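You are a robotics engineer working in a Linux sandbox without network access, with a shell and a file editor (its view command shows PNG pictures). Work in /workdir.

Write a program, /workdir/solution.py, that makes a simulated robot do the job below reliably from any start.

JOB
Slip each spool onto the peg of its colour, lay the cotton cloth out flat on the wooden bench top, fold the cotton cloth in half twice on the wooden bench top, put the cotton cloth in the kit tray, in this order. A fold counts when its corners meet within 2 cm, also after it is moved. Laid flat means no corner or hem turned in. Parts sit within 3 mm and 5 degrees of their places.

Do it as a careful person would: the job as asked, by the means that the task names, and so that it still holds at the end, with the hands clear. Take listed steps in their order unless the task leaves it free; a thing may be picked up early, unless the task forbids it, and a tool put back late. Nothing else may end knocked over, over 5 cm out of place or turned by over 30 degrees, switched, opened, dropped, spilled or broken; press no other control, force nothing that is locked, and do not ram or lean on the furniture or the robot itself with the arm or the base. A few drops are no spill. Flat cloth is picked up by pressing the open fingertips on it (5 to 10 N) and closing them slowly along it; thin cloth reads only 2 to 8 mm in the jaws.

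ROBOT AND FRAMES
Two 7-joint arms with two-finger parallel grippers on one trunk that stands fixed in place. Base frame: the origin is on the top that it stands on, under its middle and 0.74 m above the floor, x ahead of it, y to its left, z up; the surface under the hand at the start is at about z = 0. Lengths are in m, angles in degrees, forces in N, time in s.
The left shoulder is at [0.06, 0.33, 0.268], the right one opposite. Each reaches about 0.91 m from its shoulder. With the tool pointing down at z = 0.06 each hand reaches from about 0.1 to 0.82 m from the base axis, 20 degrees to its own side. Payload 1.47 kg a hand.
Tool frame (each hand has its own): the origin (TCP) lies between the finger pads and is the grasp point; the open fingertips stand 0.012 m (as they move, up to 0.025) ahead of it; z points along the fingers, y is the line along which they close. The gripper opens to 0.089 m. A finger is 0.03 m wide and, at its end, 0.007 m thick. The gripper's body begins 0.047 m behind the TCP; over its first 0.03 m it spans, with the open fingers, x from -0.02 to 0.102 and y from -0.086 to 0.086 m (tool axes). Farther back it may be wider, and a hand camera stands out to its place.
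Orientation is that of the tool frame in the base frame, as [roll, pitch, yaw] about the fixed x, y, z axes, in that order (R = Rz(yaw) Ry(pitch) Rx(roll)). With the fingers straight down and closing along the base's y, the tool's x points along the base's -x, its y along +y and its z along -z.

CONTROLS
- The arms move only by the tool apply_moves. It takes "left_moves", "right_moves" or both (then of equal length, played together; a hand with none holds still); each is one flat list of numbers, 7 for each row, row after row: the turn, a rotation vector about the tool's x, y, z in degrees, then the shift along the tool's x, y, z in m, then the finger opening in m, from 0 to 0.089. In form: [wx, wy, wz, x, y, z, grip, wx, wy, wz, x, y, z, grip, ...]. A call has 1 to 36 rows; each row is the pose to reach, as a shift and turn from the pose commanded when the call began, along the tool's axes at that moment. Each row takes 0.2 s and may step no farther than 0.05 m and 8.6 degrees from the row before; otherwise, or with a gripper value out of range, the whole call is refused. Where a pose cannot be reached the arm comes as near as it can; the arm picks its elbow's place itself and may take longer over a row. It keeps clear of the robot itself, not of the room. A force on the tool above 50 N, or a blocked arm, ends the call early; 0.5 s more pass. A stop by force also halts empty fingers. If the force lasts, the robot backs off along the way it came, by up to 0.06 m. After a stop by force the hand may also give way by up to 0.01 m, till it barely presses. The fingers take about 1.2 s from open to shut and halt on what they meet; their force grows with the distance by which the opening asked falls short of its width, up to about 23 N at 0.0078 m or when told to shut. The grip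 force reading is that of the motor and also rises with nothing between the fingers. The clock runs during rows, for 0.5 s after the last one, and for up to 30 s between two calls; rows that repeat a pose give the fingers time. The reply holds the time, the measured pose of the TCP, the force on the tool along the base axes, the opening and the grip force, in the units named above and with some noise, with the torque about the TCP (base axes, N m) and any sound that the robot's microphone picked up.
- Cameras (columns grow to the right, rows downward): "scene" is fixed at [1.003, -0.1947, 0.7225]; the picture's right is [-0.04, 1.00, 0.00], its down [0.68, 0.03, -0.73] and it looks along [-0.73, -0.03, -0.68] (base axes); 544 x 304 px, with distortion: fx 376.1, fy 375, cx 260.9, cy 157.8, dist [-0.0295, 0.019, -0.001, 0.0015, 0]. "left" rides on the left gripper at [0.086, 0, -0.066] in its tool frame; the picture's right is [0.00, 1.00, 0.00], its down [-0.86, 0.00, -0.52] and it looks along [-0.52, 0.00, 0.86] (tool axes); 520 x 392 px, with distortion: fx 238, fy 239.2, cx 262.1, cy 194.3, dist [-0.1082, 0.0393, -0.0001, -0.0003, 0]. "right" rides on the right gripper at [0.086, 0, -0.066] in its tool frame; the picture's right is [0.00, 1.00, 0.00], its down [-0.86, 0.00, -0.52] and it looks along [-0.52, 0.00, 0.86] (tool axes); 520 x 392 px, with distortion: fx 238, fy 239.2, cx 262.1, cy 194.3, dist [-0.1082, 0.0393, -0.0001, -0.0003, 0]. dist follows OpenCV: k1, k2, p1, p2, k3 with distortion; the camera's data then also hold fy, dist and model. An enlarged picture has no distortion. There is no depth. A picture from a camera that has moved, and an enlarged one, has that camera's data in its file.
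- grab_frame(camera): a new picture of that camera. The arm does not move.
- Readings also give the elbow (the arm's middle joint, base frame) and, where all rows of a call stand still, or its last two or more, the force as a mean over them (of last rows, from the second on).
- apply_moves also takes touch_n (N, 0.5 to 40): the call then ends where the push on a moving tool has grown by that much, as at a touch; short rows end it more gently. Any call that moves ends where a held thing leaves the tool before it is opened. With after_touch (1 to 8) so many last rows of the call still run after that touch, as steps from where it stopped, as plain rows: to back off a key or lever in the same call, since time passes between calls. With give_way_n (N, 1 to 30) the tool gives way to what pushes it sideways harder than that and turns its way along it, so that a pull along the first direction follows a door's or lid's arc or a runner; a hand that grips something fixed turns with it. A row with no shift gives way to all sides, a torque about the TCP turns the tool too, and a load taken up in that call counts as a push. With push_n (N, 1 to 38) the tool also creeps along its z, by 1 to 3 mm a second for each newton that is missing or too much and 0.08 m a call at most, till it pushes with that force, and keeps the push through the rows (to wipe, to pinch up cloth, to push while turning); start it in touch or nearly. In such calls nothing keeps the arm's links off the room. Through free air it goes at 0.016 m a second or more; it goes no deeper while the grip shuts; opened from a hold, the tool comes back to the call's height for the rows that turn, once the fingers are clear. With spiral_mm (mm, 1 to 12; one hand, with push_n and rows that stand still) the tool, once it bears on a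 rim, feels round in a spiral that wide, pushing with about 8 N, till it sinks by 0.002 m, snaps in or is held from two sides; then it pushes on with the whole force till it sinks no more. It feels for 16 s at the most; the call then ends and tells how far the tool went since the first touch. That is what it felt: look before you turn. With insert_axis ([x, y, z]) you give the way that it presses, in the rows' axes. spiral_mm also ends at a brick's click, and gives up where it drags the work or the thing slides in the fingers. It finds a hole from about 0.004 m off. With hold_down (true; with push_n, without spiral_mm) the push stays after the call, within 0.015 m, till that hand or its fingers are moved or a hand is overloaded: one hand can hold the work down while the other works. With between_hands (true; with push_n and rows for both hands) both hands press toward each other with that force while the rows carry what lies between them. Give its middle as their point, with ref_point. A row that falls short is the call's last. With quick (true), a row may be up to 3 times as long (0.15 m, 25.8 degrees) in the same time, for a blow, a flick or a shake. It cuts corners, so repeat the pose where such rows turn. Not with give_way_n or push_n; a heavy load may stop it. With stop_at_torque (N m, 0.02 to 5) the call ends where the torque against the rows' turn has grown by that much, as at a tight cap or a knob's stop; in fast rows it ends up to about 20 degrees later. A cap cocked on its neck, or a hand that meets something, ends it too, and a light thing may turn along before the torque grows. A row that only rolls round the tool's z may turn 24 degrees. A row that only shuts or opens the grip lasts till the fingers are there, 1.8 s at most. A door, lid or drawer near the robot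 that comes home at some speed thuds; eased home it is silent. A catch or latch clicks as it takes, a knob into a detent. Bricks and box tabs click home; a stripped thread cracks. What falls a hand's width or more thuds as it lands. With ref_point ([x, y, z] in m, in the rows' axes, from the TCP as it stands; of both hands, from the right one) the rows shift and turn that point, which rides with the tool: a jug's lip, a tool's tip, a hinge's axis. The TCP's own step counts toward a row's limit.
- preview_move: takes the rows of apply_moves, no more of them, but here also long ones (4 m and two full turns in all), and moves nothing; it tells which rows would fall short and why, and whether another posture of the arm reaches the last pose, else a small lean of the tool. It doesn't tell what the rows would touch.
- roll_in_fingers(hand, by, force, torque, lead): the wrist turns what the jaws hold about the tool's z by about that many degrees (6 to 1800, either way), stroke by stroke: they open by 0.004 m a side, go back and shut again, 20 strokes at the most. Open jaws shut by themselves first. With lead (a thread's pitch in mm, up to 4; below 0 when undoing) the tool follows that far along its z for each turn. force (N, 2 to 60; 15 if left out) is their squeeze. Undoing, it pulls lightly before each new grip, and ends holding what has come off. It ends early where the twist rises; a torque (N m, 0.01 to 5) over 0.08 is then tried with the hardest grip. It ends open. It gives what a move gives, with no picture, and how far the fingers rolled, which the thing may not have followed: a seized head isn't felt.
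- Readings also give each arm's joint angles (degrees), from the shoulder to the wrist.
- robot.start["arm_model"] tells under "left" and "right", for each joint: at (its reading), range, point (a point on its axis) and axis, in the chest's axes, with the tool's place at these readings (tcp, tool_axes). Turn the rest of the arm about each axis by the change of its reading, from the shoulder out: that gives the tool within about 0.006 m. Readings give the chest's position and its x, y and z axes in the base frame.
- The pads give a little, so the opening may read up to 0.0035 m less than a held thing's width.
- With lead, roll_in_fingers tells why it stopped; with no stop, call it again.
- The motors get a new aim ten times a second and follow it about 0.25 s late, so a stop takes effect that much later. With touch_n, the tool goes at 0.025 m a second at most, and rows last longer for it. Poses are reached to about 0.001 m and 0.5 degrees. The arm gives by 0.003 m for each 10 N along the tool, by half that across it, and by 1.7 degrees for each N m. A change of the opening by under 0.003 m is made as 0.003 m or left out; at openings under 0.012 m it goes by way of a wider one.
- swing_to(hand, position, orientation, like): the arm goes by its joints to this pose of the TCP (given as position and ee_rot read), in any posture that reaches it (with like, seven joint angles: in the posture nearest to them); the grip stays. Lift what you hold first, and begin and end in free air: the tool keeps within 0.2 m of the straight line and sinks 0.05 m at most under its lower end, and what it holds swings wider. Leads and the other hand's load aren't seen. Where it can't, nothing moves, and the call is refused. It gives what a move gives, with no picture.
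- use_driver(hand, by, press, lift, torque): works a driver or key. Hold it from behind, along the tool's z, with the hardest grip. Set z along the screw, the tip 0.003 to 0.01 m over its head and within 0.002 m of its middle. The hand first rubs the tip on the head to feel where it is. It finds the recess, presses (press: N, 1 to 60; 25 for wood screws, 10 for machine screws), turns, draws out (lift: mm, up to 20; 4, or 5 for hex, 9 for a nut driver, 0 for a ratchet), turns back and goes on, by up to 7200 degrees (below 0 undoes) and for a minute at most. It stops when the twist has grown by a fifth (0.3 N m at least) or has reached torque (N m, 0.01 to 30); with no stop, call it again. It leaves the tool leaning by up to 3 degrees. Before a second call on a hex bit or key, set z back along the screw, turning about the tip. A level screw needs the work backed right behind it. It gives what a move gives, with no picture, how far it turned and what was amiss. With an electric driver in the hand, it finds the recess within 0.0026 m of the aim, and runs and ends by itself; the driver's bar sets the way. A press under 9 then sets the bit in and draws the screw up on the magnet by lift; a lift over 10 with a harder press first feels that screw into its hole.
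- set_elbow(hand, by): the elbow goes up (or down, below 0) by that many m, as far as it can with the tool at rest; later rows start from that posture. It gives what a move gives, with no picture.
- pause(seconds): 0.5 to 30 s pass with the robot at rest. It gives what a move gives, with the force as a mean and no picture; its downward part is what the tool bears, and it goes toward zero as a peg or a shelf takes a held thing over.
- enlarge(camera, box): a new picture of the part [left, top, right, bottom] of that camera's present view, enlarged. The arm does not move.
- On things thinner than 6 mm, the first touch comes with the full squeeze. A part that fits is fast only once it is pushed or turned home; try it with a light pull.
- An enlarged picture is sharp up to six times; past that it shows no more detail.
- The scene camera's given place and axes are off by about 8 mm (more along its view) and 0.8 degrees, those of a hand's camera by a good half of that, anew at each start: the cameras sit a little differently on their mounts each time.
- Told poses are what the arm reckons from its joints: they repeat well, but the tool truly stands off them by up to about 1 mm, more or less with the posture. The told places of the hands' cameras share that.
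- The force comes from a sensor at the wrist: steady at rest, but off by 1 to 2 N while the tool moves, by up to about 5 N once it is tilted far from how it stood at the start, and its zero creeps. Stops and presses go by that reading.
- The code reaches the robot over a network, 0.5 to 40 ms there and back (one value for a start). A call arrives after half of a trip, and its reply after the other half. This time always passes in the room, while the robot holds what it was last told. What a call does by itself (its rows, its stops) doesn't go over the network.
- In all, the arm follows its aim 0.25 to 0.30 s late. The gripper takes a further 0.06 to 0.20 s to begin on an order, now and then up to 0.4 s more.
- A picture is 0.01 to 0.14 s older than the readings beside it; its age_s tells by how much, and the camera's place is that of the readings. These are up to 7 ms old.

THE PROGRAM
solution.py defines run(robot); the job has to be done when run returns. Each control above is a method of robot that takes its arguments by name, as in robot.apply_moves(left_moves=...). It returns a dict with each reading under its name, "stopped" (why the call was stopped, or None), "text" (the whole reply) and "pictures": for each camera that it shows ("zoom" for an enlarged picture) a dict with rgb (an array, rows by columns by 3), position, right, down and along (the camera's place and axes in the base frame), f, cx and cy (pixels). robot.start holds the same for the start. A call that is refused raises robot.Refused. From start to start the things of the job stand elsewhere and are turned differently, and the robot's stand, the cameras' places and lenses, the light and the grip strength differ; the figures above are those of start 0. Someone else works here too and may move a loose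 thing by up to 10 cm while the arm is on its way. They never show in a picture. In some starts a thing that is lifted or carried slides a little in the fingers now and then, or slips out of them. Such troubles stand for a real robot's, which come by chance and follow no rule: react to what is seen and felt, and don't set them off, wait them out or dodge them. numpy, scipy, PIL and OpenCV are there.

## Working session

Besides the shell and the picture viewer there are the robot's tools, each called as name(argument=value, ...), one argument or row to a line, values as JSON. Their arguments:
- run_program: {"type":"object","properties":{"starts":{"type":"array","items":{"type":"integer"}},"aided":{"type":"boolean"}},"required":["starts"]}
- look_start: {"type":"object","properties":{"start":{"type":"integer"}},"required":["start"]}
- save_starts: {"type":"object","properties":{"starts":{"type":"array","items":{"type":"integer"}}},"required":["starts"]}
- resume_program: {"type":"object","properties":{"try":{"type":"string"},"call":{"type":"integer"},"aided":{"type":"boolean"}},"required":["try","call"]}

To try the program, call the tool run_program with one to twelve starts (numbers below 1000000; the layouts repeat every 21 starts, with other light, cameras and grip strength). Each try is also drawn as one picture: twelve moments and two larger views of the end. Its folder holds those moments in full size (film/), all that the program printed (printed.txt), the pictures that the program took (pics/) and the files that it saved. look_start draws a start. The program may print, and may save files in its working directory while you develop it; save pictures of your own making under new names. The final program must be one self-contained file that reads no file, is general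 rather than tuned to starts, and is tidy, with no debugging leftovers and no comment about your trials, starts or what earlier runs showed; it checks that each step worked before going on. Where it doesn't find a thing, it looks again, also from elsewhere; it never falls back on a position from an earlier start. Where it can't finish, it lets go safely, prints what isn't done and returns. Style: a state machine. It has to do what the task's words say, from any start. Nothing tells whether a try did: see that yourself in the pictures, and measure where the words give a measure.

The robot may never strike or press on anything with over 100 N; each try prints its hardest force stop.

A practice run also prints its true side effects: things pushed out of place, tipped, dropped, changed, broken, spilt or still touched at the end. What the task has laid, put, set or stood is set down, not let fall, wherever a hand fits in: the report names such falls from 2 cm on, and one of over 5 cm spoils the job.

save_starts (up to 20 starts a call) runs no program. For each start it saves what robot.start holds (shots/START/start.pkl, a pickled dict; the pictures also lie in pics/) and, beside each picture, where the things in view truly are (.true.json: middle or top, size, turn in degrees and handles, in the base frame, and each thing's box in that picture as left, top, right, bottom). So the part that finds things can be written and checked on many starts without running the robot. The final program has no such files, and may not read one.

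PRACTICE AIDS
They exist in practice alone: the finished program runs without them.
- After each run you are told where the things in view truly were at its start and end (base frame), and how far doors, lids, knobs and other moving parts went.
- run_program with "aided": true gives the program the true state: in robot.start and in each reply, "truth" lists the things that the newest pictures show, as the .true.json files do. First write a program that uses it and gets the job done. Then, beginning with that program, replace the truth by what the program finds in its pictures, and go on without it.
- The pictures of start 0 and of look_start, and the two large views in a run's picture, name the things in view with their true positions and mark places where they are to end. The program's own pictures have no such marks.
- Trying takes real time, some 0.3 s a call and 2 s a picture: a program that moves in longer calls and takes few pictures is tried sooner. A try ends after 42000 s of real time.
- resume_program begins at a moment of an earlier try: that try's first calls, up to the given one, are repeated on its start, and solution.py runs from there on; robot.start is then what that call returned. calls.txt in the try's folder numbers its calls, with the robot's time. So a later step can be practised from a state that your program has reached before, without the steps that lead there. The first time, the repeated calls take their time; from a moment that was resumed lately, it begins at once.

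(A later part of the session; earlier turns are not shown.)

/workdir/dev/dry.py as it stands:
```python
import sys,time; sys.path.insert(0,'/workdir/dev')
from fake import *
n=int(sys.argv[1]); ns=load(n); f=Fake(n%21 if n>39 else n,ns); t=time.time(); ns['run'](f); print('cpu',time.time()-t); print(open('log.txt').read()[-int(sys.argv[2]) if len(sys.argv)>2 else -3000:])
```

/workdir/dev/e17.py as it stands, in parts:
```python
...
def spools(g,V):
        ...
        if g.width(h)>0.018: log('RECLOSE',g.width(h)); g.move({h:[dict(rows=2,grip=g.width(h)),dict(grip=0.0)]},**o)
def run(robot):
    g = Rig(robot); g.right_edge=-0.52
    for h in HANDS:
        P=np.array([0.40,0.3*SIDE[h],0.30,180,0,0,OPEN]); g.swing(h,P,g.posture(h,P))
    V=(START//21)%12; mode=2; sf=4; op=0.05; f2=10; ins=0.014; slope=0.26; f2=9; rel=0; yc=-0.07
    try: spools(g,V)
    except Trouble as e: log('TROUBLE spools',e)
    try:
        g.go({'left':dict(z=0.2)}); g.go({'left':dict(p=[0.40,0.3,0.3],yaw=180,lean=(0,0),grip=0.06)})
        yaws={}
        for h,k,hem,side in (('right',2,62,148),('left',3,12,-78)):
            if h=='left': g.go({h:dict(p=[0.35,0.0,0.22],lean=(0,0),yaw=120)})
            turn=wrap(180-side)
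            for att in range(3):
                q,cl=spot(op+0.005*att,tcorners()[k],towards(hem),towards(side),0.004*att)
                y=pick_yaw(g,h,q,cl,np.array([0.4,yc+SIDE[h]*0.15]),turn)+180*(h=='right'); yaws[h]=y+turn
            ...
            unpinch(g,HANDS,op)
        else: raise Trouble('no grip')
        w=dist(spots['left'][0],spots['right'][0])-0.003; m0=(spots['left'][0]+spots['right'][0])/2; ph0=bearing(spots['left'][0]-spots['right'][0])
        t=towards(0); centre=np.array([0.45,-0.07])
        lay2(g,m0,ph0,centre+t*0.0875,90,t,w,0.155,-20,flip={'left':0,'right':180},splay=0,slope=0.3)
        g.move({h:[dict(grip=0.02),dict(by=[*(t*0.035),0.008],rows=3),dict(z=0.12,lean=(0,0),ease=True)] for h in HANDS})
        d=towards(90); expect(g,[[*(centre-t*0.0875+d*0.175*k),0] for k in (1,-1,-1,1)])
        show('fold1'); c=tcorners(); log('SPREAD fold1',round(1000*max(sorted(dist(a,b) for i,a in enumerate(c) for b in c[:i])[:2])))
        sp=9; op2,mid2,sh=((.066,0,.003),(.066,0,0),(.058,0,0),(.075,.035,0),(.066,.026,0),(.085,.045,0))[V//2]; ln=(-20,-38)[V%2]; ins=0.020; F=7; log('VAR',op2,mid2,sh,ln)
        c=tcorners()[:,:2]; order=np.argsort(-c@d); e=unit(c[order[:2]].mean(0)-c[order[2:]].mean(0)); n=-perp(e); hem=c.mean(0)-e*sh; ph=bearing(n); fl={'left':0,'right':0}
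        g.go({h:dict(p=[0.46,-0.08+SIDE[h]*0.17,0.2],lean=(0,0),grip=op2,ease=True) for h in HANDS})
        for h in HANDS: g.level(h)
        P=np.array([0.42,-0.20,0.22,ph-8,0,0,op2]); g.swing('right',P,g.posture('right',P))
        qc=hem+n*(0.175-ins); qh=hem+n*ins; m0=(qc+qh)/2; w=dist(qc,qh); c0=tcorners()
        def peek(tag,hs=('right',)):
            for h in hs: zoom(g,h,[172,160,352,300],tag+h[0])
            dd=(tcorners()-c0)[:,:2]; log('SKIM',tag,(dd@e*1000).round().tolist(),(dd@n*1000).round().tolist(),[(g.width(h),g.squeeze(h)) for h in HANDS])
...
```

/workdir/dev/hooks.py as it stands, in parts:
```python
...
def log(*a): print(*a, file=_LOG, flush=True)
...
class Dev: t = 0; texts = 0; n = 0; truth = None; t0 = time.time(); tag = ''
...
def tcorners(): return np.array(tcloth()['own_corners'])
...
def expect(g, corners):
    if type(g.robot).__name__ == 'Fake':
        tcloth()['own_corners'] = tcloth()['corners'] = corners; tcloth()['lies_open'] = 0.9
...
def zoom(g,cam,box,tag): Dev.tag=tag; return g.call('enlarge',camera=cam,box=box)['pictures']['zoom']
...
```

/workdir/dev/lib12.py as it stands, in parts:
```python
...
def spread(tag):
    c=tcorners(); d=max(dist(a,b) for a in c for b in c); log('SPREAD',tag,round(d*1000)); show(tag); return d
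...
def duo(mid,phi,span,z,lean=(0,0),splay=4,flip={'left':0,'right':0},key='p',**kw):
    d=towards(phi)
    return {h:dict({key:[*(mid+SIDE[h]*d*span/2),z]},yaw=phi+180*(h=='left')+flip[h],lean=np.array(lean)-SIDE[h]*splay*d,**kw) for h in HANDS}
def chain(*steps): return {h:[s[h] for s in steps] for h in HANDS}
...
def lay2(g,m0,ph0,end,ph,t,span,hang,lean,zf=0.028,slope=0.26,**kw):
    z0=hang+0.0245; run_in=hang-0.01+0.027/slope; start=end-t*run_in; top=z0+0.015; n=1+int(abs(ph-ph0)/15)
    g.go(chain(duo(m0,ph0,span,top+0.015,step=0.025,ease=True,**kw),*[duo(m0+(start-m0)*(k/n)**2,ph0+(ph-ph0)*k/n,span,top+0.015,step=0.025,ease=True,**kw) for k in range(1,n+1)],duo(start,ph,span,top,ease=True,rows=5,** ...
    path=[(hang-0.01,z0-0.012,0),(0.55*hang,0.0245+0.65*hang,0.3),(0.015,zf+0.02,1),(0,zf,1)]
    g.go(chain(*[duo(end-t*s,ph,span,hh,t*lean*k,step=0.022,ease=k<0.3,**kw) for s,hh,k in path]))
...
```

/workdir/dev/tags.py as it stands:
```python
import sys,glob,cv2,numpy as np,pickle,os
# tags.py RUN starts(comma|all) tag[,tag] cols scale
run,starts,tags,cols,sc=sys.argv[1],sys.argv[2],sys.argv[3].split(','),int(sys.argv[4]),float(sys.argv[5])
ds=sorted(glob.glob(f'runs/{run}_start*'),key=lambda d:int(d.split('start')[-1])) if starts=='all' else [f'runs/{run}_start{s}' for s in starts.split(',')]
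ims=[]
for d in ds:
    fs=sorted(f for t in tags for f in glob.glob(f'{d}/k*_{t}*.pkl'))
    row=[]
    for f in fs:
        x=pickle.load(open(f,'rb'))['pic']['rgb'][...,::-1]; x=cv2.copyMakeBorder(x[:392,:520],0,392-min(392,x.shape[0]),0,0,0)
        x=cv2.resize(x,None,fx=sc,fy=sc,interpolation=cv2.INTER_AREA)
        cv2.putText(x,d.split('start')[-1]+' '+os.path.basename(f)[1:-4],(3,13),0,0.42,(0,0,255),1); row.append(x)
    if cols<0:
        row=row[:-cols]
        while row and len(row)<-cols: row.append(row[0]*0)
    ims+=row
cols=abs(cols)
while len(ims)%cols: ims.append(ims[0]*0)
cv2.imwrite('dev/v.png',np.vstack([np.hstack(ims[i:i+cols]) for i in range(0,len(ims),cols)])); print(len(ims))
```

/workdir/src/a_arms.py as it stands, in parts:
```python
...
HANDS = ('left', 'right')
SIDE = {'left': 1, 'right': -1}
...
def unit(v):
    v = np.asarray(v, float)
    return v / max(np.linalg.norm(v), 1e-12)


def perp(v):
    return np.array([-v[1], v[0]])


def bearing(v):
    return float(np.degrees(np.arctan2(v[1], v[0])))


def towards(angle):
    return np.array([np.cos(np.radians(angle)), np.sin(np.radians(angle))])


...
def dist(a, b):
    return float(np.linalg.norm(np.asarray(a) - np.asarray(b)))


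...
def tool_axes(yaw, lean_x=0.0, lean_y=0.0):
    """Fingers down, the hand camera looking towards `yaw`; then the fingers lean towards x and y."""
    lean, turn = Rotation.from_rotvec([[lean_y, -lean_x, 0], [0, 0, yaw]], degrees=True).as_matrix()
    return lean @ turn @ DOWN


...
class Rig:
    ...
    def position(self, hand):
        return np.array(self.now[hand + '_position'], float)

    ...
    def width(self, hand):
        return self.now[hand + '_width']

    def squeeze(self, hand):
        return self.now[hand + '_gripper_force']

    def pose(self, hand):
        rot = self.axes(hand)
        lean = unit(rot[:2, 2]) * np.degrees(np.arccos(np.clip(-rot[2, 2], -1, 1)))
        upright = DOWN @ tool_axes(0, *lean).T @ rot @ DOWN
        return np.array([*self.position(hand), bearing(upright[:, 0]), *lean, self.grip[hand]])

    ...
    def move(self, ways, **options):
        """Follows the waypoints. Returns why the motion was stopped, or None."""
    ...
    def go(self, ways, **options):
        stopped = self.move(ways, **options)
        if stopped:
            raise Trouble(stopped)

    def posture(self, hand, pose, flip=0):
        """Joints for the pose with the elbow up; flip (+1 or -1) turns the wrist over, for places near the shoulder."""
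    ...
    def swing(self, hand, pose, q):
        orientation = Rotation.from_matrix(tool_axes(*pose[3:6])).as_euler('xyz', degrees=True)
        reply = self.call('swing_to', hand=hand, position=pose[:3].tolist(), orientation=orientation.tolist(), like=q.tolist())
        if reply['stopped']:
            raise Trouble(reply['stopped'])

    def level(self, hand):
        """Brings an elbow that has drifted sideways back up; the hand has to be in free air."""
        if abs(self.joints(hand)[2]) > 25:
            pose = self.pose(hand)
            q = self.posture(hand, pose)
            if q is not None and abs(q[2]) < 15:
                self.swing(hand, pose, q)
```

View /workdir/dev/v.png

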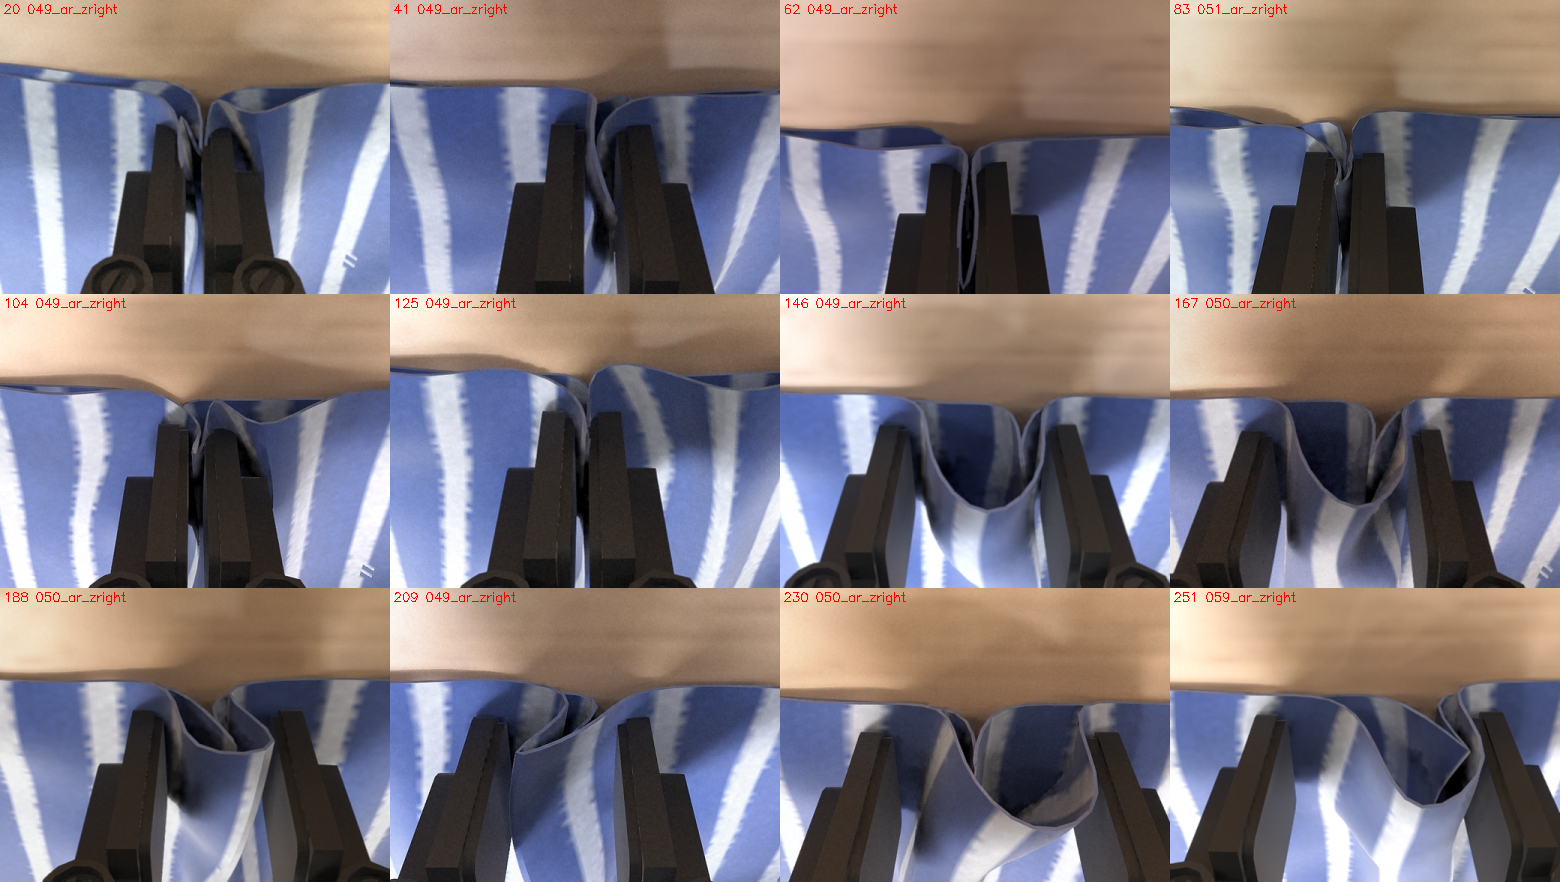

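```bash
cd /workdir; for s in 20 62 83 146 167 188 209; do echo $s; grep -E "^TRUE (fold1|down2)" runs/023_start$s/log.txt | cut -d' ' -f2,5-; grep -E "^TRUE hanging" runs/023_start$s/log.txt | tail -1| cut -d' ' -f2,5-; done; python3 dev/tags.py 023 62,83,146,188,209 al,br,dr,fold2 -4 0.75
```

```text
20
fold1 369,102,1 373,-247,13 374,-255,5 368,95,1 0.5 0.013
down2 324,-94,1 317,-90,12 308,-115,3 340,-112,1 0.26 0.035
hanging 322,-180,27 328,-233,33 313,-226,10 344,-195,5 0.1 0.179
62
fold1 369,104,2 372,-245,11 369,-260,4 369,96,1 0.51 0.011
down2 322,-89,1 310,-88,14 307,-112,4 329,-97,1 0.26 0.04
hanging 322,-179,23 314,-230,34 312,-205,5 327,-188,20 0.07 0.195
83
fold1 370,102,2 375,-247,12 371,-258,2 370,100,1 0.5 0.012
down2 328,-105,1 321,-115,15 323,-150,1 335,-116,1 0.28 0.029
hanging 328,-179,20 329,-240,19 327,-180,1 336,-183,10 0.07 0.181
146
fold1 368,103,1 374,-247,12 371,-258,3 368,99,1 0.5 0.012
down2 335,-93,1 329,-97,13 346,-139,1 340,-103,1 0.26 0.039
hanging 325,-182,23 323,-221,29 341,-187,1 330,-193,18 0.07 0.196
167
fold1 369,102,1 374,-248,11 372,-262,5 368,94,1 0.5 0.011
down2 343,-97,1 336,-106,9 360,-139,3 339,-109,1 0.25 0.037
hanging 325,-171,24 335,-212,29 352,-209,1 328,-184,19 0.07 0.197
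188
fold1 369,103,1 371,-247,11 368,-261,4 369,93,1 0.51 0.011
down2 326,-96,1 314,-90,13 304,-99,1 333,-103,1 0.25 0.031
hanging 328,-168,23 320,-214,29 307,-174,23 332,-177,19 0.07 0.188
209
fold1 368,102,1 372,-248,13 373,-256,7 367,92,1 0.5 0.013
down2 326,-104,1 329,-110,22 329,-137,6 331,-111,1 0.26 0.029
hanging 327,-179,22 333,-233,19 324,-194,1 329,-186,19 0.08 0.181
20
```

View /workdir/dev/v.png

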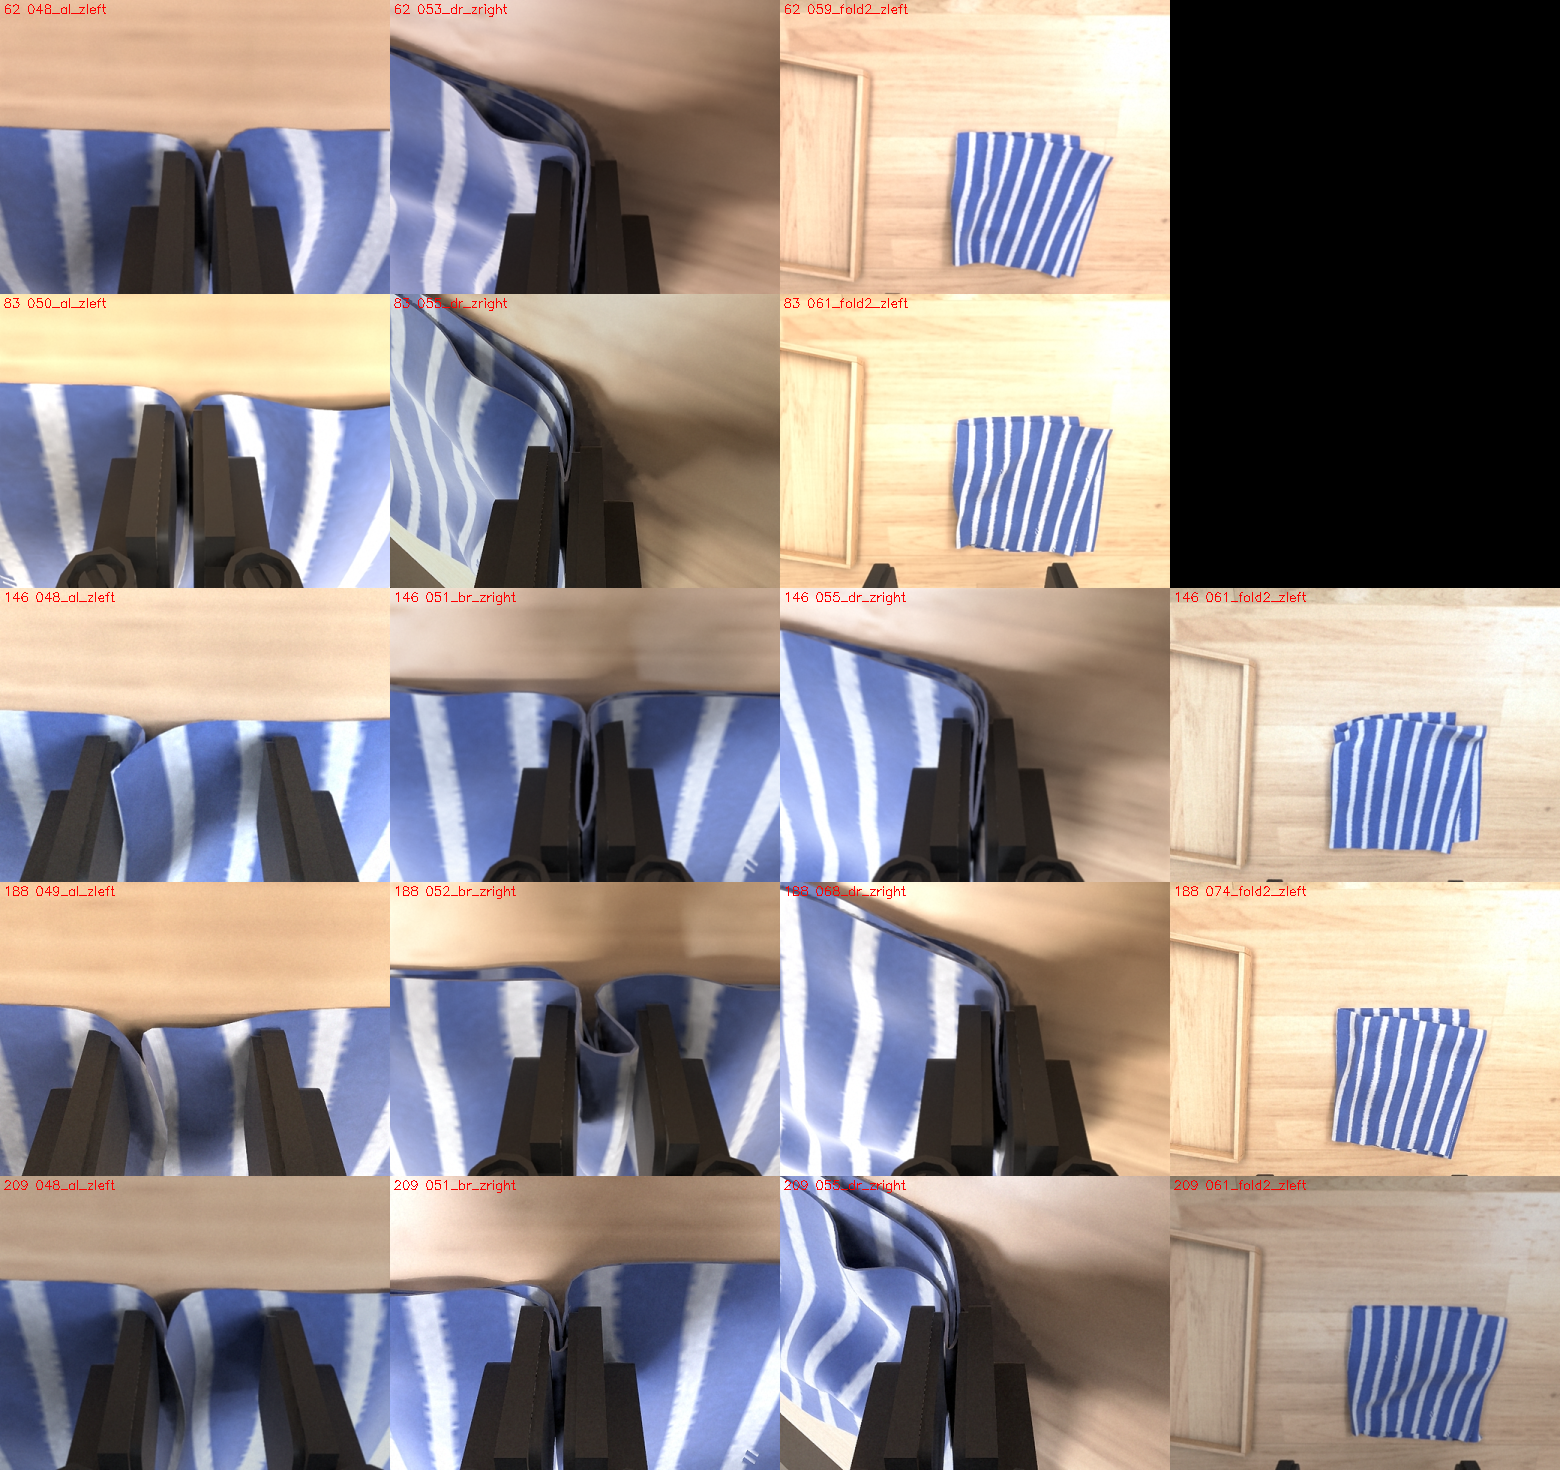

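```bash
cd /workdir; python3 dev/tags.py 023 20,62,83,188 ur,gl,hl,fold3 -4 0.75
```

```text
16
```

View /workdir/dev/v.png

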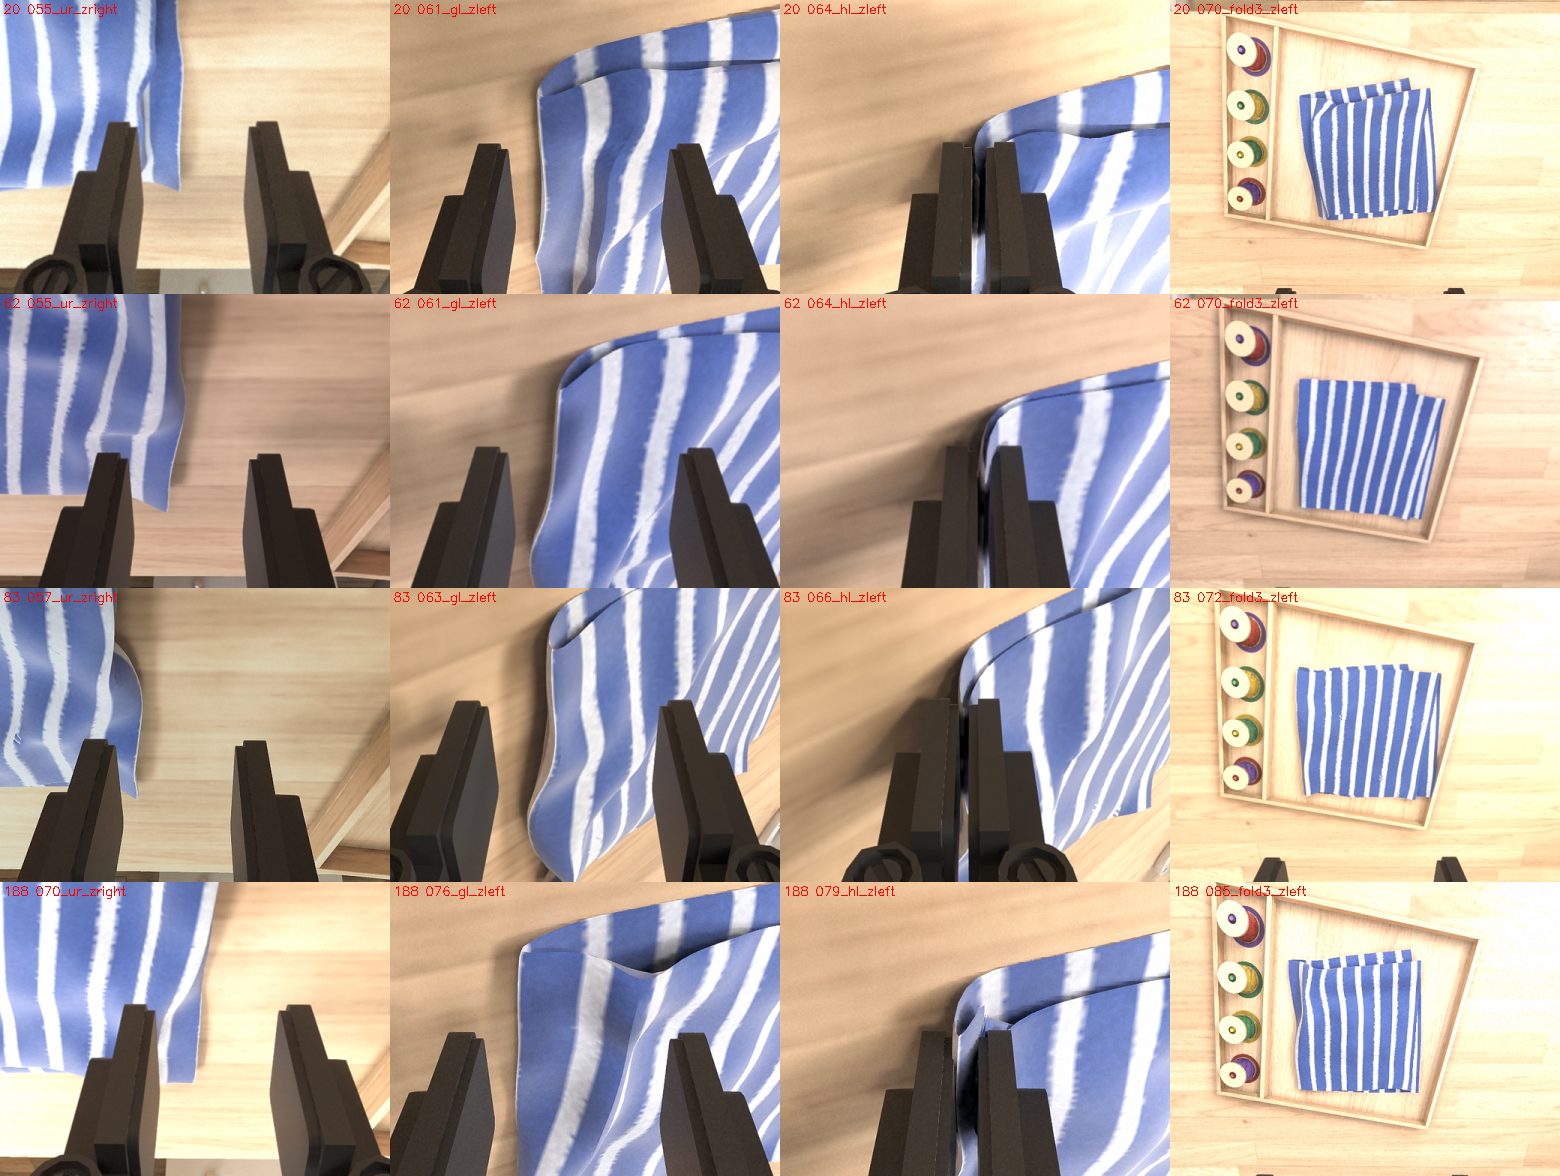

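```bash
cd /workdir
python3 - <<'EOF'
s=open('dev/e17.py').read()
head=s[:s.index("        sp=9; op2")]
head=head.replace("def run(robot):",'''def jog(g,mid,phi,start,gaps,op,tag,hs=HANDS,front=None):
    d=towards(phi); D=lambda gap,z,**k:{h:w for h,w in duo(mid if front is None or gap==start else front-d*gap/2,phi,gap+0.03,z,splay=0,grip=op,**k).items() if h in hs}
    def ch(*st): return {h:[s[h] for s in st] for h in hs}
    g.go(ch(D(start,0.11),D(start,0.02,key='tip'),D(start,0.004,key='tip')))
    g.move({h:dict(rows=4) for h in hs},push_n=3)
    for gap in gaps:
        g.move({h:[dict(p=[*w['p'][:2],g.position(h)[2]],step=0.005),dict(rows=2)] for h,w in D(gap,0).items()},push_n=3); spread(tag+str(int(gap*1000)))
    for h in hs: zoom(g,h,[140,130,384,314],tag+h[0])
    g.move({h:[dict(by=[*(SIDE[h]*d*0.012),0.001],rows=2),dict(z=0.10)] for h in hs}); spread(tag+'off')
def run(robot):''')
tail='''        sp=9; op2=0.066; sh=0; ln=-20; ins=0.020; F=7; how=V%3; j1=V//3%2; fwd=V//6; log('VAR',('both','single','across')[how],'j1=%d'%j1,'fwd=%d'%fwd)
        if j1:
            g.go({h:dict(p=[0.44,-0.08+SIDE[h]*0.2,0.16],lean=(0,0),yaw=-90*SIDE[h]+90*(h=='right')*0,grip=0.045,ease=True) for h in HANDS})
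            m=c[:,:2].mean(0)+[0.042,0]; jog(g,m,90,0.395,(0.352,0.342),0.045,'j1')
            c=tcorners(); log('SPREAD fold1b',round(1000*max(sorted(dist(a,b) for i,a in enumerate(c) for b in c[:i])[:2])))
        c=tcorners()[:,:2]; order=np.argsort(-c@d); e=unit(c[order[:2]].mean(0)-c[order[2:]].mean(0)); n=-perp(e); hem=c.mean(0)-e*sh; ph=bearing(n); fl={'left':0,'right':0}
        g.go({h:dict(p=[0.46,-0.08+SIDE[h]*0.17,0.2],lean=(0,0),grip=op2,ease=True) for h in HANDS})
        for h in HANDS: g.level(h)
        P=np.array([0.42,-0.20,0.22,ph-8,0,0,op2]); g.swing('right',P,g.posture('right',P))
        qc=hem+n*(0.175-ins); qh=hem+n*ins; m0=(qc+qh)/2; w=dist(qc,qh); c0=tcorners()
        def peek(tag,hs=('right',)):
            for h in hs: zoom(g,h,[172,160,352,300],tag+h[0])
            dd=(tcorners()-c0)[:,:2]; log('SKIM',tag,(dd@e*1000).round().tolist(),(dd@n*1000).round().tolist(),[(g.width(h),g.squeeze(h)) for h in HANDS])
        g.go(chain(duo(m0,ph,w+0.03,0.10,splay=sp+3,flip=fl),duo(m0,ph,w,0.024,key='tip',splay=sp,flip=fl),duo(m0,ph,w,0.007,key='tip',splay=sp,flip=fl)))
        g.move({h:[dict(rows=6),dict(grip=0.0)] for h in HANDS},push_n=F); peek('a')
        g.move({h:dict(by=[0,0,0.004],grip=0.0,rows=2) for h in HANDS})
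        for _ in range(3):
            bad=[h for h in HANDS if g.width(h)>0.009]
            if not bad: break
            g.move({h:[dict(grip=0.04),dict(rows=2)] for h in bad}); g.move({h:[dict(rows=4),dict(grip=0.0)] for h in bad},push_n=4); peek('r',bad); g.move({h:dict(by=[0,0,0.003],grip=0.0,rows=2) for h in bad})
        for h in HANDS: log('PINCH1',0,0,'w',g.width(h),g.squeeze(h))
        t=towards(90); centre=np.array([0.42,-0.06]); hang=0.148
        lay2(g,m0,ph,centre+t*(0.0875-0.01),0,t,w-0.001,hang,ln,zf=0.031,splay=sp,slope=slope,flip=fl); spread('down2')
        expect(g,[[*(centre-towards(0)*0.0875-t*0.0875),0]]*4); h='left'; held=g.pose(h); up=-tool_axes(*held[3:6])[:,2]
        if fwd: g.move({h:[dict(grip=0.025),dict(by=[*(t*0.04),0.008],rows=4),dict(z=0.12,lean=-SIDE[h]*towards(0)*12)] for h in HANDS})
        else: g.move({h:[dict(grip=0.028),dict(by=-tool_axes(*g.pose(h)[3:6])[:,2]*0.04,rows=3),dict(z=0.12,lean=-SIDE[h]*towards(0)*12)] for h in HANDS})
        if how==2: jog(g,centre-t*0.025,0,0.25,(0.18,0.17),0.075,'jx')
        g.go({'left':dict(by=[0,0.1,0.08],lean=(0,0),ease=True)}); g.go({'right':dict(p=[0.40,-0.24,0.2],lean=(0,0))})
        g.go({h:dict(p=[0.42,centre[1]+0.05,0.30],yaw=180,lean=(12,0),ease=True,grip=0.06)}); zoom(g,h,[110,10,410,236],'fold2'); spread('fold2')
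        front=centre+t*(0.0875-0.005+0.012*fwd)
        g.go({'left':dict(p=[0.42,0.08,0.2],yaw=270,lean=(0,0)),'right':dict(yaw=90)})
        jog(g,front-t*0.1,90,0.26,(0.17,0.16,0.15,0.14),0.089,'jy',hs=('right',) if how==1 else HANDS,front=front)
        g.go({'right':dict(p=[0.40,-0.3,0.2],lean=(0,0))})
        g.go({h:dict(p=[0.42,centre[1]+0.05,0.30],yaw=180,lean=(12,0),ease=True,grip=0.06)}); zoom(g,h,[110,10,410,236],'fold3')
    except Trouble as e:
        import traceback; log('TROUBLE',e,traceback.format_exc().split('\\n')[1])
    log('real',time.time()-Dev.t0)
'''
head=head.replace("    try: spools(g,V)\n    except Trouble as e: log('TROUBLE spools',e)\n","")
open('dev/e18.py','w').write(head+tail)
EOF
cat src/a_arms.py dev/hooks.py dev/lib12.py dev/e18.py > solution.py; for s in 20 41 62 83 251; do python3 dev/dry.py $s 100000 | grep -E "TROUBLE|WHY|VAR|Error" | cut -c1-200; done;  python3 dev/dry.py 125 100000 | grep -A60 VAR | grep -v TRUE | cut -c1-150 | grep -vE "SPREAD"
```

```text
VAR both j1=0 fwd=0
WHY ('gap', np.float64(-0.009), 'arms', np.float64(0.197), [20, 20], 'wall', [np.float64(0.155), np.float64(0.057)], [[0.39, 0.08, 0.2], [0.41, -0.24, 0.2]])
TROUBLE no safe path   File "/workdir/solution.py", line 602, in run
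VAR single j1=0 fwd=0
WHY ('gap', np.float64(-0.009), 'arms', np.float64(0.197), [20, 20], 'wall', [np.float64(0.155), np.float64(0.057)], [[0.39, 0.08, 0.2], [0.41, -0.24, 0.2]])
TROUBLE no safe path   File "/workdir/solution.py", line 602, in run
VAR across j1=0 fwd=0
WHY ('gap', np.float64(-0.013), 'arms', np.float64(0.192), [20, 20], 'wall', [np.float64(0.154), np.float64(0.056)], [[0.39, 0.08, 0.21], [0.43, -0.22, 0.19]])
TROUBLE no safe path   File "/workdir/solution.py", line 602, in run
VAR both j1=1 fwd=0
WHY ('gap', np.float64(-0.009), 'arms', np.float64(0.197), [20, 20], 'wall', [np.float64(0.155), np.float64(0.057)], [[0.39, 0.08, 0.2], [0.41, -0.24, 0.2]])
TROUBLE no safe path   File "/workdir/solution.py", line 602, in run
VAR across j1=1 fwd=1
WHY ('gap', np.float64(-0.014), 'arms', np.float64(0.191), [20, 15], 'wall', [np.float64(0.153), np.float64(0.056)], [[0.39, 0.07, 0.21], [0.43, -0.21, 0.19]])
TROUBLE no safe path   File "/workdir/solution.py", line 602, in run
VAR across j1=1 fwd=0
  [49] t=130.1 l p=[0.44, 0.12, 0.16] o=[-90, 0, 0] F=[0.0, 0.0, 0.0] w=0.045 gf=0 j=[19, -2, 10, 131, 0, 51, 119]  
  [49] t=130.1 r p=[0.44, -0.28, 0.16] o=[90, 0, 0] F=[0.0, 0.0, 0.0] w=0.045 gf=0 j=[29, -12, -21, 141, -6, 51, 102]  
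  [50] t=131.6 l p=[0.4045, 0.1425, 0.0277] o=[-90, 0, 0] F=[0.0, 0.0, 0.0] w=0.045 gf=0 j=[19, 9, 9, 145, -3, 26, 121]  
  [50] t=131.6 r p=[0.4045, -0.2825, 0.0277] o=[90, 0, 0] F=[0.0, 0.0, 0.0] w=0.045 gf=0 j=[31, 3, -22, 154, 3, 23, 96]  
  [51] t=132.9 l p=[0.4045, 0.1425, 0.0277] o=[-90, 0, 0] F=[0.0, 0.0, 0.0] w=0.045 gf=0 j=[19, 9, 9, 145, -3, 26, 121] push_n=3 
  [51] t=132.9 r p=[0.4045, -0.2825, 0.0277] o=[90, 0, 0] F=[0.0, 0.0, 0.0] w=0.045 gf=0 j=[31, 3, -22, 154, 3, 23, 96] push_n=3 
  [52] t=134.8 l p=[0.4045, 0.121, 0.0277] o=[-90, 0, 0] F=[0.0, 0.0, 0.0] w=0.045 gf=0 j=[21, 11, 10, 143, -4, 27, 124] push_n=3 
  [52] t=134.8 r p=[0.4045, -0.261, 0.0277] o=[90, 0, 0] F=[0.0, 0.0, 0.0] w=0.045 gf=0 j=[32, 3, -21, 153, 3, 23, 99] push_n=3 
  [53] t=135.9 l p=[0.4045, 0.116, 0.0277] o=[-90, 0, 0] F=[0.0, 0.0, 0.0] w=0.045 gf=0 j=[21, 11, 10, 142, -4, 27, 125] push_n=3 
  [53] t=135.9 r p=[0.4045, -0.256, 0.0277] o=[90, 0, 0] F=[0.0, 0.0, 0.0] w=0.045 gf=0 j=[33, 3, -20, 153, 3, 24, 100] push_n=3 
  [56] t=137.2 l p=[0.4045, 0.128, 0.1] o=[-90, 0, 0] F=[0.0, 0.0, 0.0] w=0.045 gf=0 j=[19, -1, 11, 142, 0, 39, 120]  
  [56] t=137.2 r p=[0.4045, -0.268, 0.1] o=[90, 0, 0] F=[0.0, 0.0, 0.0] w=0.045 gf=0 j=[32, -11, -22, 151, -7, 39, 105]  
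  [57] t=138.3 l p=[0.46, 0.09, 0.2] o=[-90, 0, 0] F=[0.0, 0.0, 0.0] w=0.066 gf=0 j=[19, 1, 12, 120, 0, 58, 121]  
  [57] t=138.3 r p=[0.46, -0.25, 0.2] o=[90, 0, 0] F=[0.0, 0.0, 0.0] w=0.066 gf=0 j=[33, -11, -21, 132, -5, 58, 105]  
  [58] t=141.8 r p=[0.42, -0.2, 0.22] o=[-8, 0, 0] F=[0.0, 0.0, 0.0] w=0.066 gf=0 j=[20, -16, 0, 135, 0, 61, -152]  
  [59] t=145.3 l p=[0.5205, -0.07, 0.028] o=[-180, -9, 0] F=[0.0, 0.0, 0.0] w=0.066 gf=0 j=[23, 48, 22, 82, -12, 59, 46]  
  [59] t=145.3 r p=[0.3795, -0.07, 0.028] o=[0, 9, 0] F=[0.0, 0.0, 0.0] w=0.066 gf=0 j=[24, 10, 14, 146, -26, 19, -118]  
  [60] t=147.2 l p=[0.5205, -0.07, 0.028] o=[-180, -9, 0] F=[0.0, 0.0, 0.0] w=0.002 gf=22 j=[23, 48, 22, 82, -12, 59, 46] push_n=7 
  [60] t=147.2 r p=[0.3795, -0.07, 0.028] o=[0, 9, 0] F=[0.0, 0.0, 0.0] w=0.002 gf=22 j=[24, 10, 14, 146, -26, 19, -118] push_n=7 
SKIM a [0.0, 0.0, 0.0, 0.0] [0.0, 0.0, 0.0, 0.0] [(0.002, 22), (0.002, 22)]
  [62] t=148.1 l p=[0.5205, -0.07, 0.032] o=[-180, -9, 0] F=[0.0, 0.0, 0.0] w=0.002 gf=22 j=[23, 48, 22, 82, -12, 60, 46]  
  [62] t=148.1 r p=[0.3795, -0.07, 0.032] o=[0, 9, 0] F=[0.0, 0.0, 0.0] w=0.002 gf=22 j=[24, 9, 14, 146, -25, 19, -119]  
PINCH1 0 0 w 0.002 22
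PINCH1 0 0 w 0.002 22
  [63] t=152.4 l p=[0.487, -0.2243, 0.1875] o=[180, -3, -8] F=[0.0, 0.0, 0.0] w=0.002 gf=22 j=[38, 51, 25, 53, -13, 74, 56]  
  [63] t=152.4 r p=[0.353, -0.2243, 0.1875] o=[0, 0, -4] F=[0.0, 0.0, 0.0] w=0.002 gf=22 j=[18, -28, 4, 150, -2, 60, -158]  
  [64] t=156.1 l p=[0.487, 0.0175, 0.031] o=[-180, -9, -20] F=[0.0, 0.0, 0.0] w=0.002 gf=22 j=[-2, 33, 34, 117, 8, 34, 20]  
  [64] t=156.1 r p=[0.353, 0.0175, 0.031] o=[0, 9, -20] F=[0.0, 0.0, 0.0] w=0.002 gf=22 j=[31, 27, 28, 119, -38, 56, -96]  
  [65] t=158.0 l p=[0.4931, 0.0311, 0.12] o=[-180, -12, 0] F=[0.0, 0.0, 0.0] w=0.028 gf=0 j=[8, 28, 28, 101, -6, 65, 38]  
  [65] t=158.0 r p=[0.3469, 0.0311, 0.12] o=[0, 12, 0] F=[0.0, 0.0, 0.0] w=0.028 gf=0 j=[20, 4, 34, 134, -20, 37, -110]  
  [66] t=159.7 l p=[0.56, -0.085, 0.0208] o=[180, 0, 0] F=[0.0, 0.0, 0.0] w=0.075 gf=0 j=[25, 52, 21, 78, -21, 54, 51]  
  [66] t=159.7 r p=[0.28, -0.085, 0.0208] o=[0, 0, 0] F=[0.0, 0.0, 0.0] w=0.075 gf=0 j=[15, 1, 33, 158, -2, 21, -130]  
  [67] t=161.0 l p=[0.56, -0.085, 0.0208] o=[180, 0, 0] F=[0.0, 0.0, 0.0] w=0.075 gf=0 j=[25, 52, 21, 78, -21, 54, 51] push_n=3 
  [67] t=161.0 r p=[0.28, -0.085, 0.0208] o=[0, 0, 0] F=[0.0, 0.0, 0.0] w=0.075 gf=0 j=[15, 1, 33, 158, -2, 21, -130] push_n=3 
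  [68] t=163.5 l p=[0.525, -0.085, 0.0208] o=[180, 0, 0] F=[0.0, 0.0, 0.0] w=0.075 gf=0 j=[25, 47, 22, 87, -21, 50, 54] push_n=3 
  [68] t=163.5 r p=[0.315, -0.085, 0.0208] o=[0, 0, 0] F=[0.0, 0.0, 0.0] w=0.075 gf=0 j=[13, 6, 30, 153, -7, 22, -131] push_n=3 
  [69] t=164.8 l p=[0.52, -0.085, 0.0208] o=[180, 0, 0] F=[0.0, 0.0, 0.0] w=0.075 gf=0 j=[25, 46, 22, 89, -21, 49, 54] push_n=3 
  [69] t=164.8 r p=[0.32, -0.085, 0.0208] o=[0, 0, 0] F=[0.0, 0.0, 0.0] w=0.075 gf=0 j=[13, 6, 29, 152, -8, 23, -131] push_n=3 
  [72] t=166.1 l p=[0.532, -0.085, 0.1] o=[180, 0, 0] F=[0.0, 0.0, 0.0] w=0.075 gf=0 j=[23, 41, 24, 84, -18, 59, 52]  
  [72] t=166.1 r p=[0.308, -0.085, 0.1] o=[0, 0, 0] F=[0.0, 0.0, 0.0] w=0.075 gf=0 j=[12, -13, 34, 152, 11, 39, -144]  
  [73] t=167.2 l p=[0.532, 0.015, 0.18] o=[180, 0, 0] F=[0.0, 0.0, 0.0] w=0.075 gf=0 j=[11, 23, 27, 97, -12, 62, 41]  
  [74] t=168.7 r p=[0.4, -0.24, 0.2] o=[0, 0, 0] F=[0.0, 0.0, 0.0] w=0.075 gf=0 j=[1, -22, 13, 143, 6, 59, -170]  
  [75] t=170.0 l p=[0.42, -0.01, 0.3] o=[180, 12, 0] F=[0.0, 0.0, 0.0] w=0.06 gf=0 j=[14, -4, 32, 112, -7, 64, 49]  
```

```bash
cd /workdir; python3 - <<'EOF'
s=open('dev/e18.py').read()
s=s.replace("g.go({'left':dict(p=[0.42,0.08,0.2],yaw=270,lean=(0,0)),'right':dict(yaw=90)})","""g.go({'left':dict(p=[0.42,0.12,0.2],lean=(0,0))})
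        for k in HANDS:
            P=np.array([0.42,(0.12,-0.24)[k=='right'],0.2,-90*SIDE[k],0,0,0.06]); g.swing(k,P,g.posture(k,P))""")
open('dev/e18.py','w').write(s)
EOF
cat src/a_arms.py dev/hooks.py dev/lib12.py dev/e18.py > solution.py; for s in 20 41 62 83 251; do python3 dev/dry.py $s 100000 | grep -E "TROUBLE|WHY|VAR|Error" | cut -c1-200; done;  python3 dev/dry.py 20 100000 | tail -42 | grep -v TRUE | cut -c1-150 | grep -vE "SPREAD"
```

```text
VAR both j1=0 fwd=0
VAR single j1=0 fwd=0
VAR across j1=0 fwd=0
VAR both j1=1 fwd=0
VAR across j1=1 fwd=1
  [56] t=143.7 l p=[0.487, 0.0175, 0.031] o=[-180, -9, -20] F=[0.0, 0.0, 0.0] w=0.002 gf=22 j=[-1, 33, 33, 117, 9, 34, 20]  
  [56] t=143.7 r p=[0.353, 0.0175, 0.031] o=[0, 9, -20] F=[0.0, 0.0, 0.0] w=0.002 gf=22 j=[31, 27, 28, 119, -38, 56, -96]  
  [57] t=145.6 l p=[0.4931, 0.0311, 0.12] o=[-180, -12, 0] F=[0.0, 0.0, 0.0] w=0.028 gf=0 j=[9, 27, 27, 101, -6, 65, 37]  
  [57] t=145.6 r p=[0.3469, 0.0311, 0.12] o=[0, 12, 0] F=[0.0, 0.0, 0.0] w=0.028 gf=0 j=[20, 4, 34, 134, -20, 37, -110]  
  [58] t=146.7 l p=[0.4931, 0.1311, 0.2] o=[-180, 0, 0] F=[0.0, 0.0, 0.0] w=0.028 gf=0 j=[-1, 3, 26, 118, -2, 59, 26]  
  [59] t=148.6 r p=[0.4, -0.24, 0.2] o=[0, 0, 0] F=[0.0, 0.0, 0.0] w=0.028 gf=0 j=[6, -21, 8, 143, 3, 58, -168]  
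  [60] t=149.9 l p=[0.42, -0.01, 0.3] o=[180, 12, 0] F=[0.0, 0.0, 0.0] w=0.06 gf=0 j=[9, -4, 37, 112, -7, 64, 48]  
  [62] t=151.2 l p=[0.42, 0.12, 0.2] o=[180, 0, 0] F=[0.0, 0.0, 0.0] w=0.06 gf=0 j=[3, -9, 26, 131, 5, 58, 27]  
  [63] t=154.7 l p=[0.42, 0.12, 0.2] o=[-90, 0, 0] F=[0.0, 0.0, 0.0] w=0.06 gf=0 j=[30, -8, 0, 131, 0, 57, 120]  
  [64] t=158.2 r p=[0.42, -0.24, 0.2] o=[90, 0, 0] F=[0.0, 0.0, 0.0] w=0.028 gf=0 j=[14, -17, 0, 139, 0, 58, 104]  
  [65] t=159.9 l p=[0.42, 0.0675, 0.016] o=[-90, 0, 0] F=[0.0, 0.0, 0.0] w=0.089 gf=0 j=[33, 18, 3, 134, -2, 28, 127]  
  [65] t=159.9 r p=[0.42, -0.2225, 0.016] o=[90, 0, 0] F=[0.0, 0.0, 0.0] w=0.089 gf=0 j=[15, 9, 2, 149, -1, 22, 107]  
  [66] t=161.2 l p=[0.42, 0.0675, 0.016] o=[-90, 0, 0] F=[0.0, 0.0, 0.0] w=0.089 gf=0 j=[33, 18, 3, 134, -2, 28, 127] push_n=3 
  [66] t=161.2 r p=[0.42, -0.2225, 0.016] o=[90, 0, 0] F=[0.0, 0.0, 0.0] w=0.089 gf=0 j=[15, 9, 2, 149, -1, 22, 107] push_n=3 
  [67] t=164.5 l p=[0.42, 0.0375, 0.016] o=[-90, 0, 0] F=[0.0, 0.0, 0.0] w=0.089 gf=0 j=[36, 21, 3, 130, -2, 29, 131] push_n=3 
  [67] t=164.5 r p=[0.42, -0.1625, 0.016] o=[90, 0, 0] F=[0.0, 0.0, 0.0] w=0.089 gf=0 j=[21, 12, 4, 144, -2, 24, 116] push_n=3 
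  [68] t=165.8 l p=[0.42, 0.0375, 0.016] o=[-90, 0, 0] F=[0.0, 0.0, 0.0] w=0.089 gf=0 j=[36, 21, 3, 130, -2, 29, 131] push_n=3 
  [68] t=165.8 r p=[0.42, -0.1525, 0.016] o=[90, 0, 0] F=[0.0, 0.0, 0.0] w=0.089 gf=0 j=[22, 12, 4, 143, -2, 24, 118] push_n=3 
  [69] t=167.1 l p=[0.42, 0.0375, 0.016] o=[-90, 0, 0] F=[0.0, 0.0, 0.0] w=0.089 gf=0 j=[36, 21, 3, 130, -2, 29, 131] push_n=3 
  [69] t=167.1 r p=[0.42, -0.1425, 0.016] o=[90, 0, 0] F=[0.0, 0.0, 0.0] w=0.089 gf=0 j=[23, 13, 5, 142, -2, 25, 119] push_n=3 
  [70] t=168.4 l p=[0.42, 0.0375, 0.016] o=[-90, 0, 0] F=[0.0, 0.0, 0.0] w=0.089 gf=0 j=[36, 21, 3, 130, -2, 29, 131] push_n=3 
  [70] t=168.4 r p=[0.42, -0.1325, 0.016] o=[90, 0, 0] F=[0.0, 0.0, 0.0] w=0.089 gf=0 j=[24, 14, 5, 141, -3, 25, 121] push_n=3 
  [73] t=169.7 l p=[0.42, 0.0495, 0.1] o=[-90, 0, 0] F=[0.0, 0.0, 0.0] w=0.089 gf=0 j=[34, 8, 4, 130, -1, 42, 129]  
  [73] t=169.7 r p=[0.42, -0.1445, 0.1] o=[90, 0, 0] F=[0.0, 0.0, 0.0] w=0.089 gf=0 j=[22, 0, 6, 141, 0, 40, 117]  
  [74] t=171.0 r p=[0.4, -0.3, 0.2] o=[90, 0, 0] F=[0.0, 0.0, 0.0] w=0.089 gf=0 j=[12, -23, -6, 144, -3, 59, 98]  
  [75] t=173.9 l p=[0.42, -0.01, 0.3] o=[-180, 12, 0] F=[0.0, 0.0, 0.0] w=0.06 gf=0 j=[38, -4, 9, 112, -9, 64, 50]  
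real 0.8646221160888672
```

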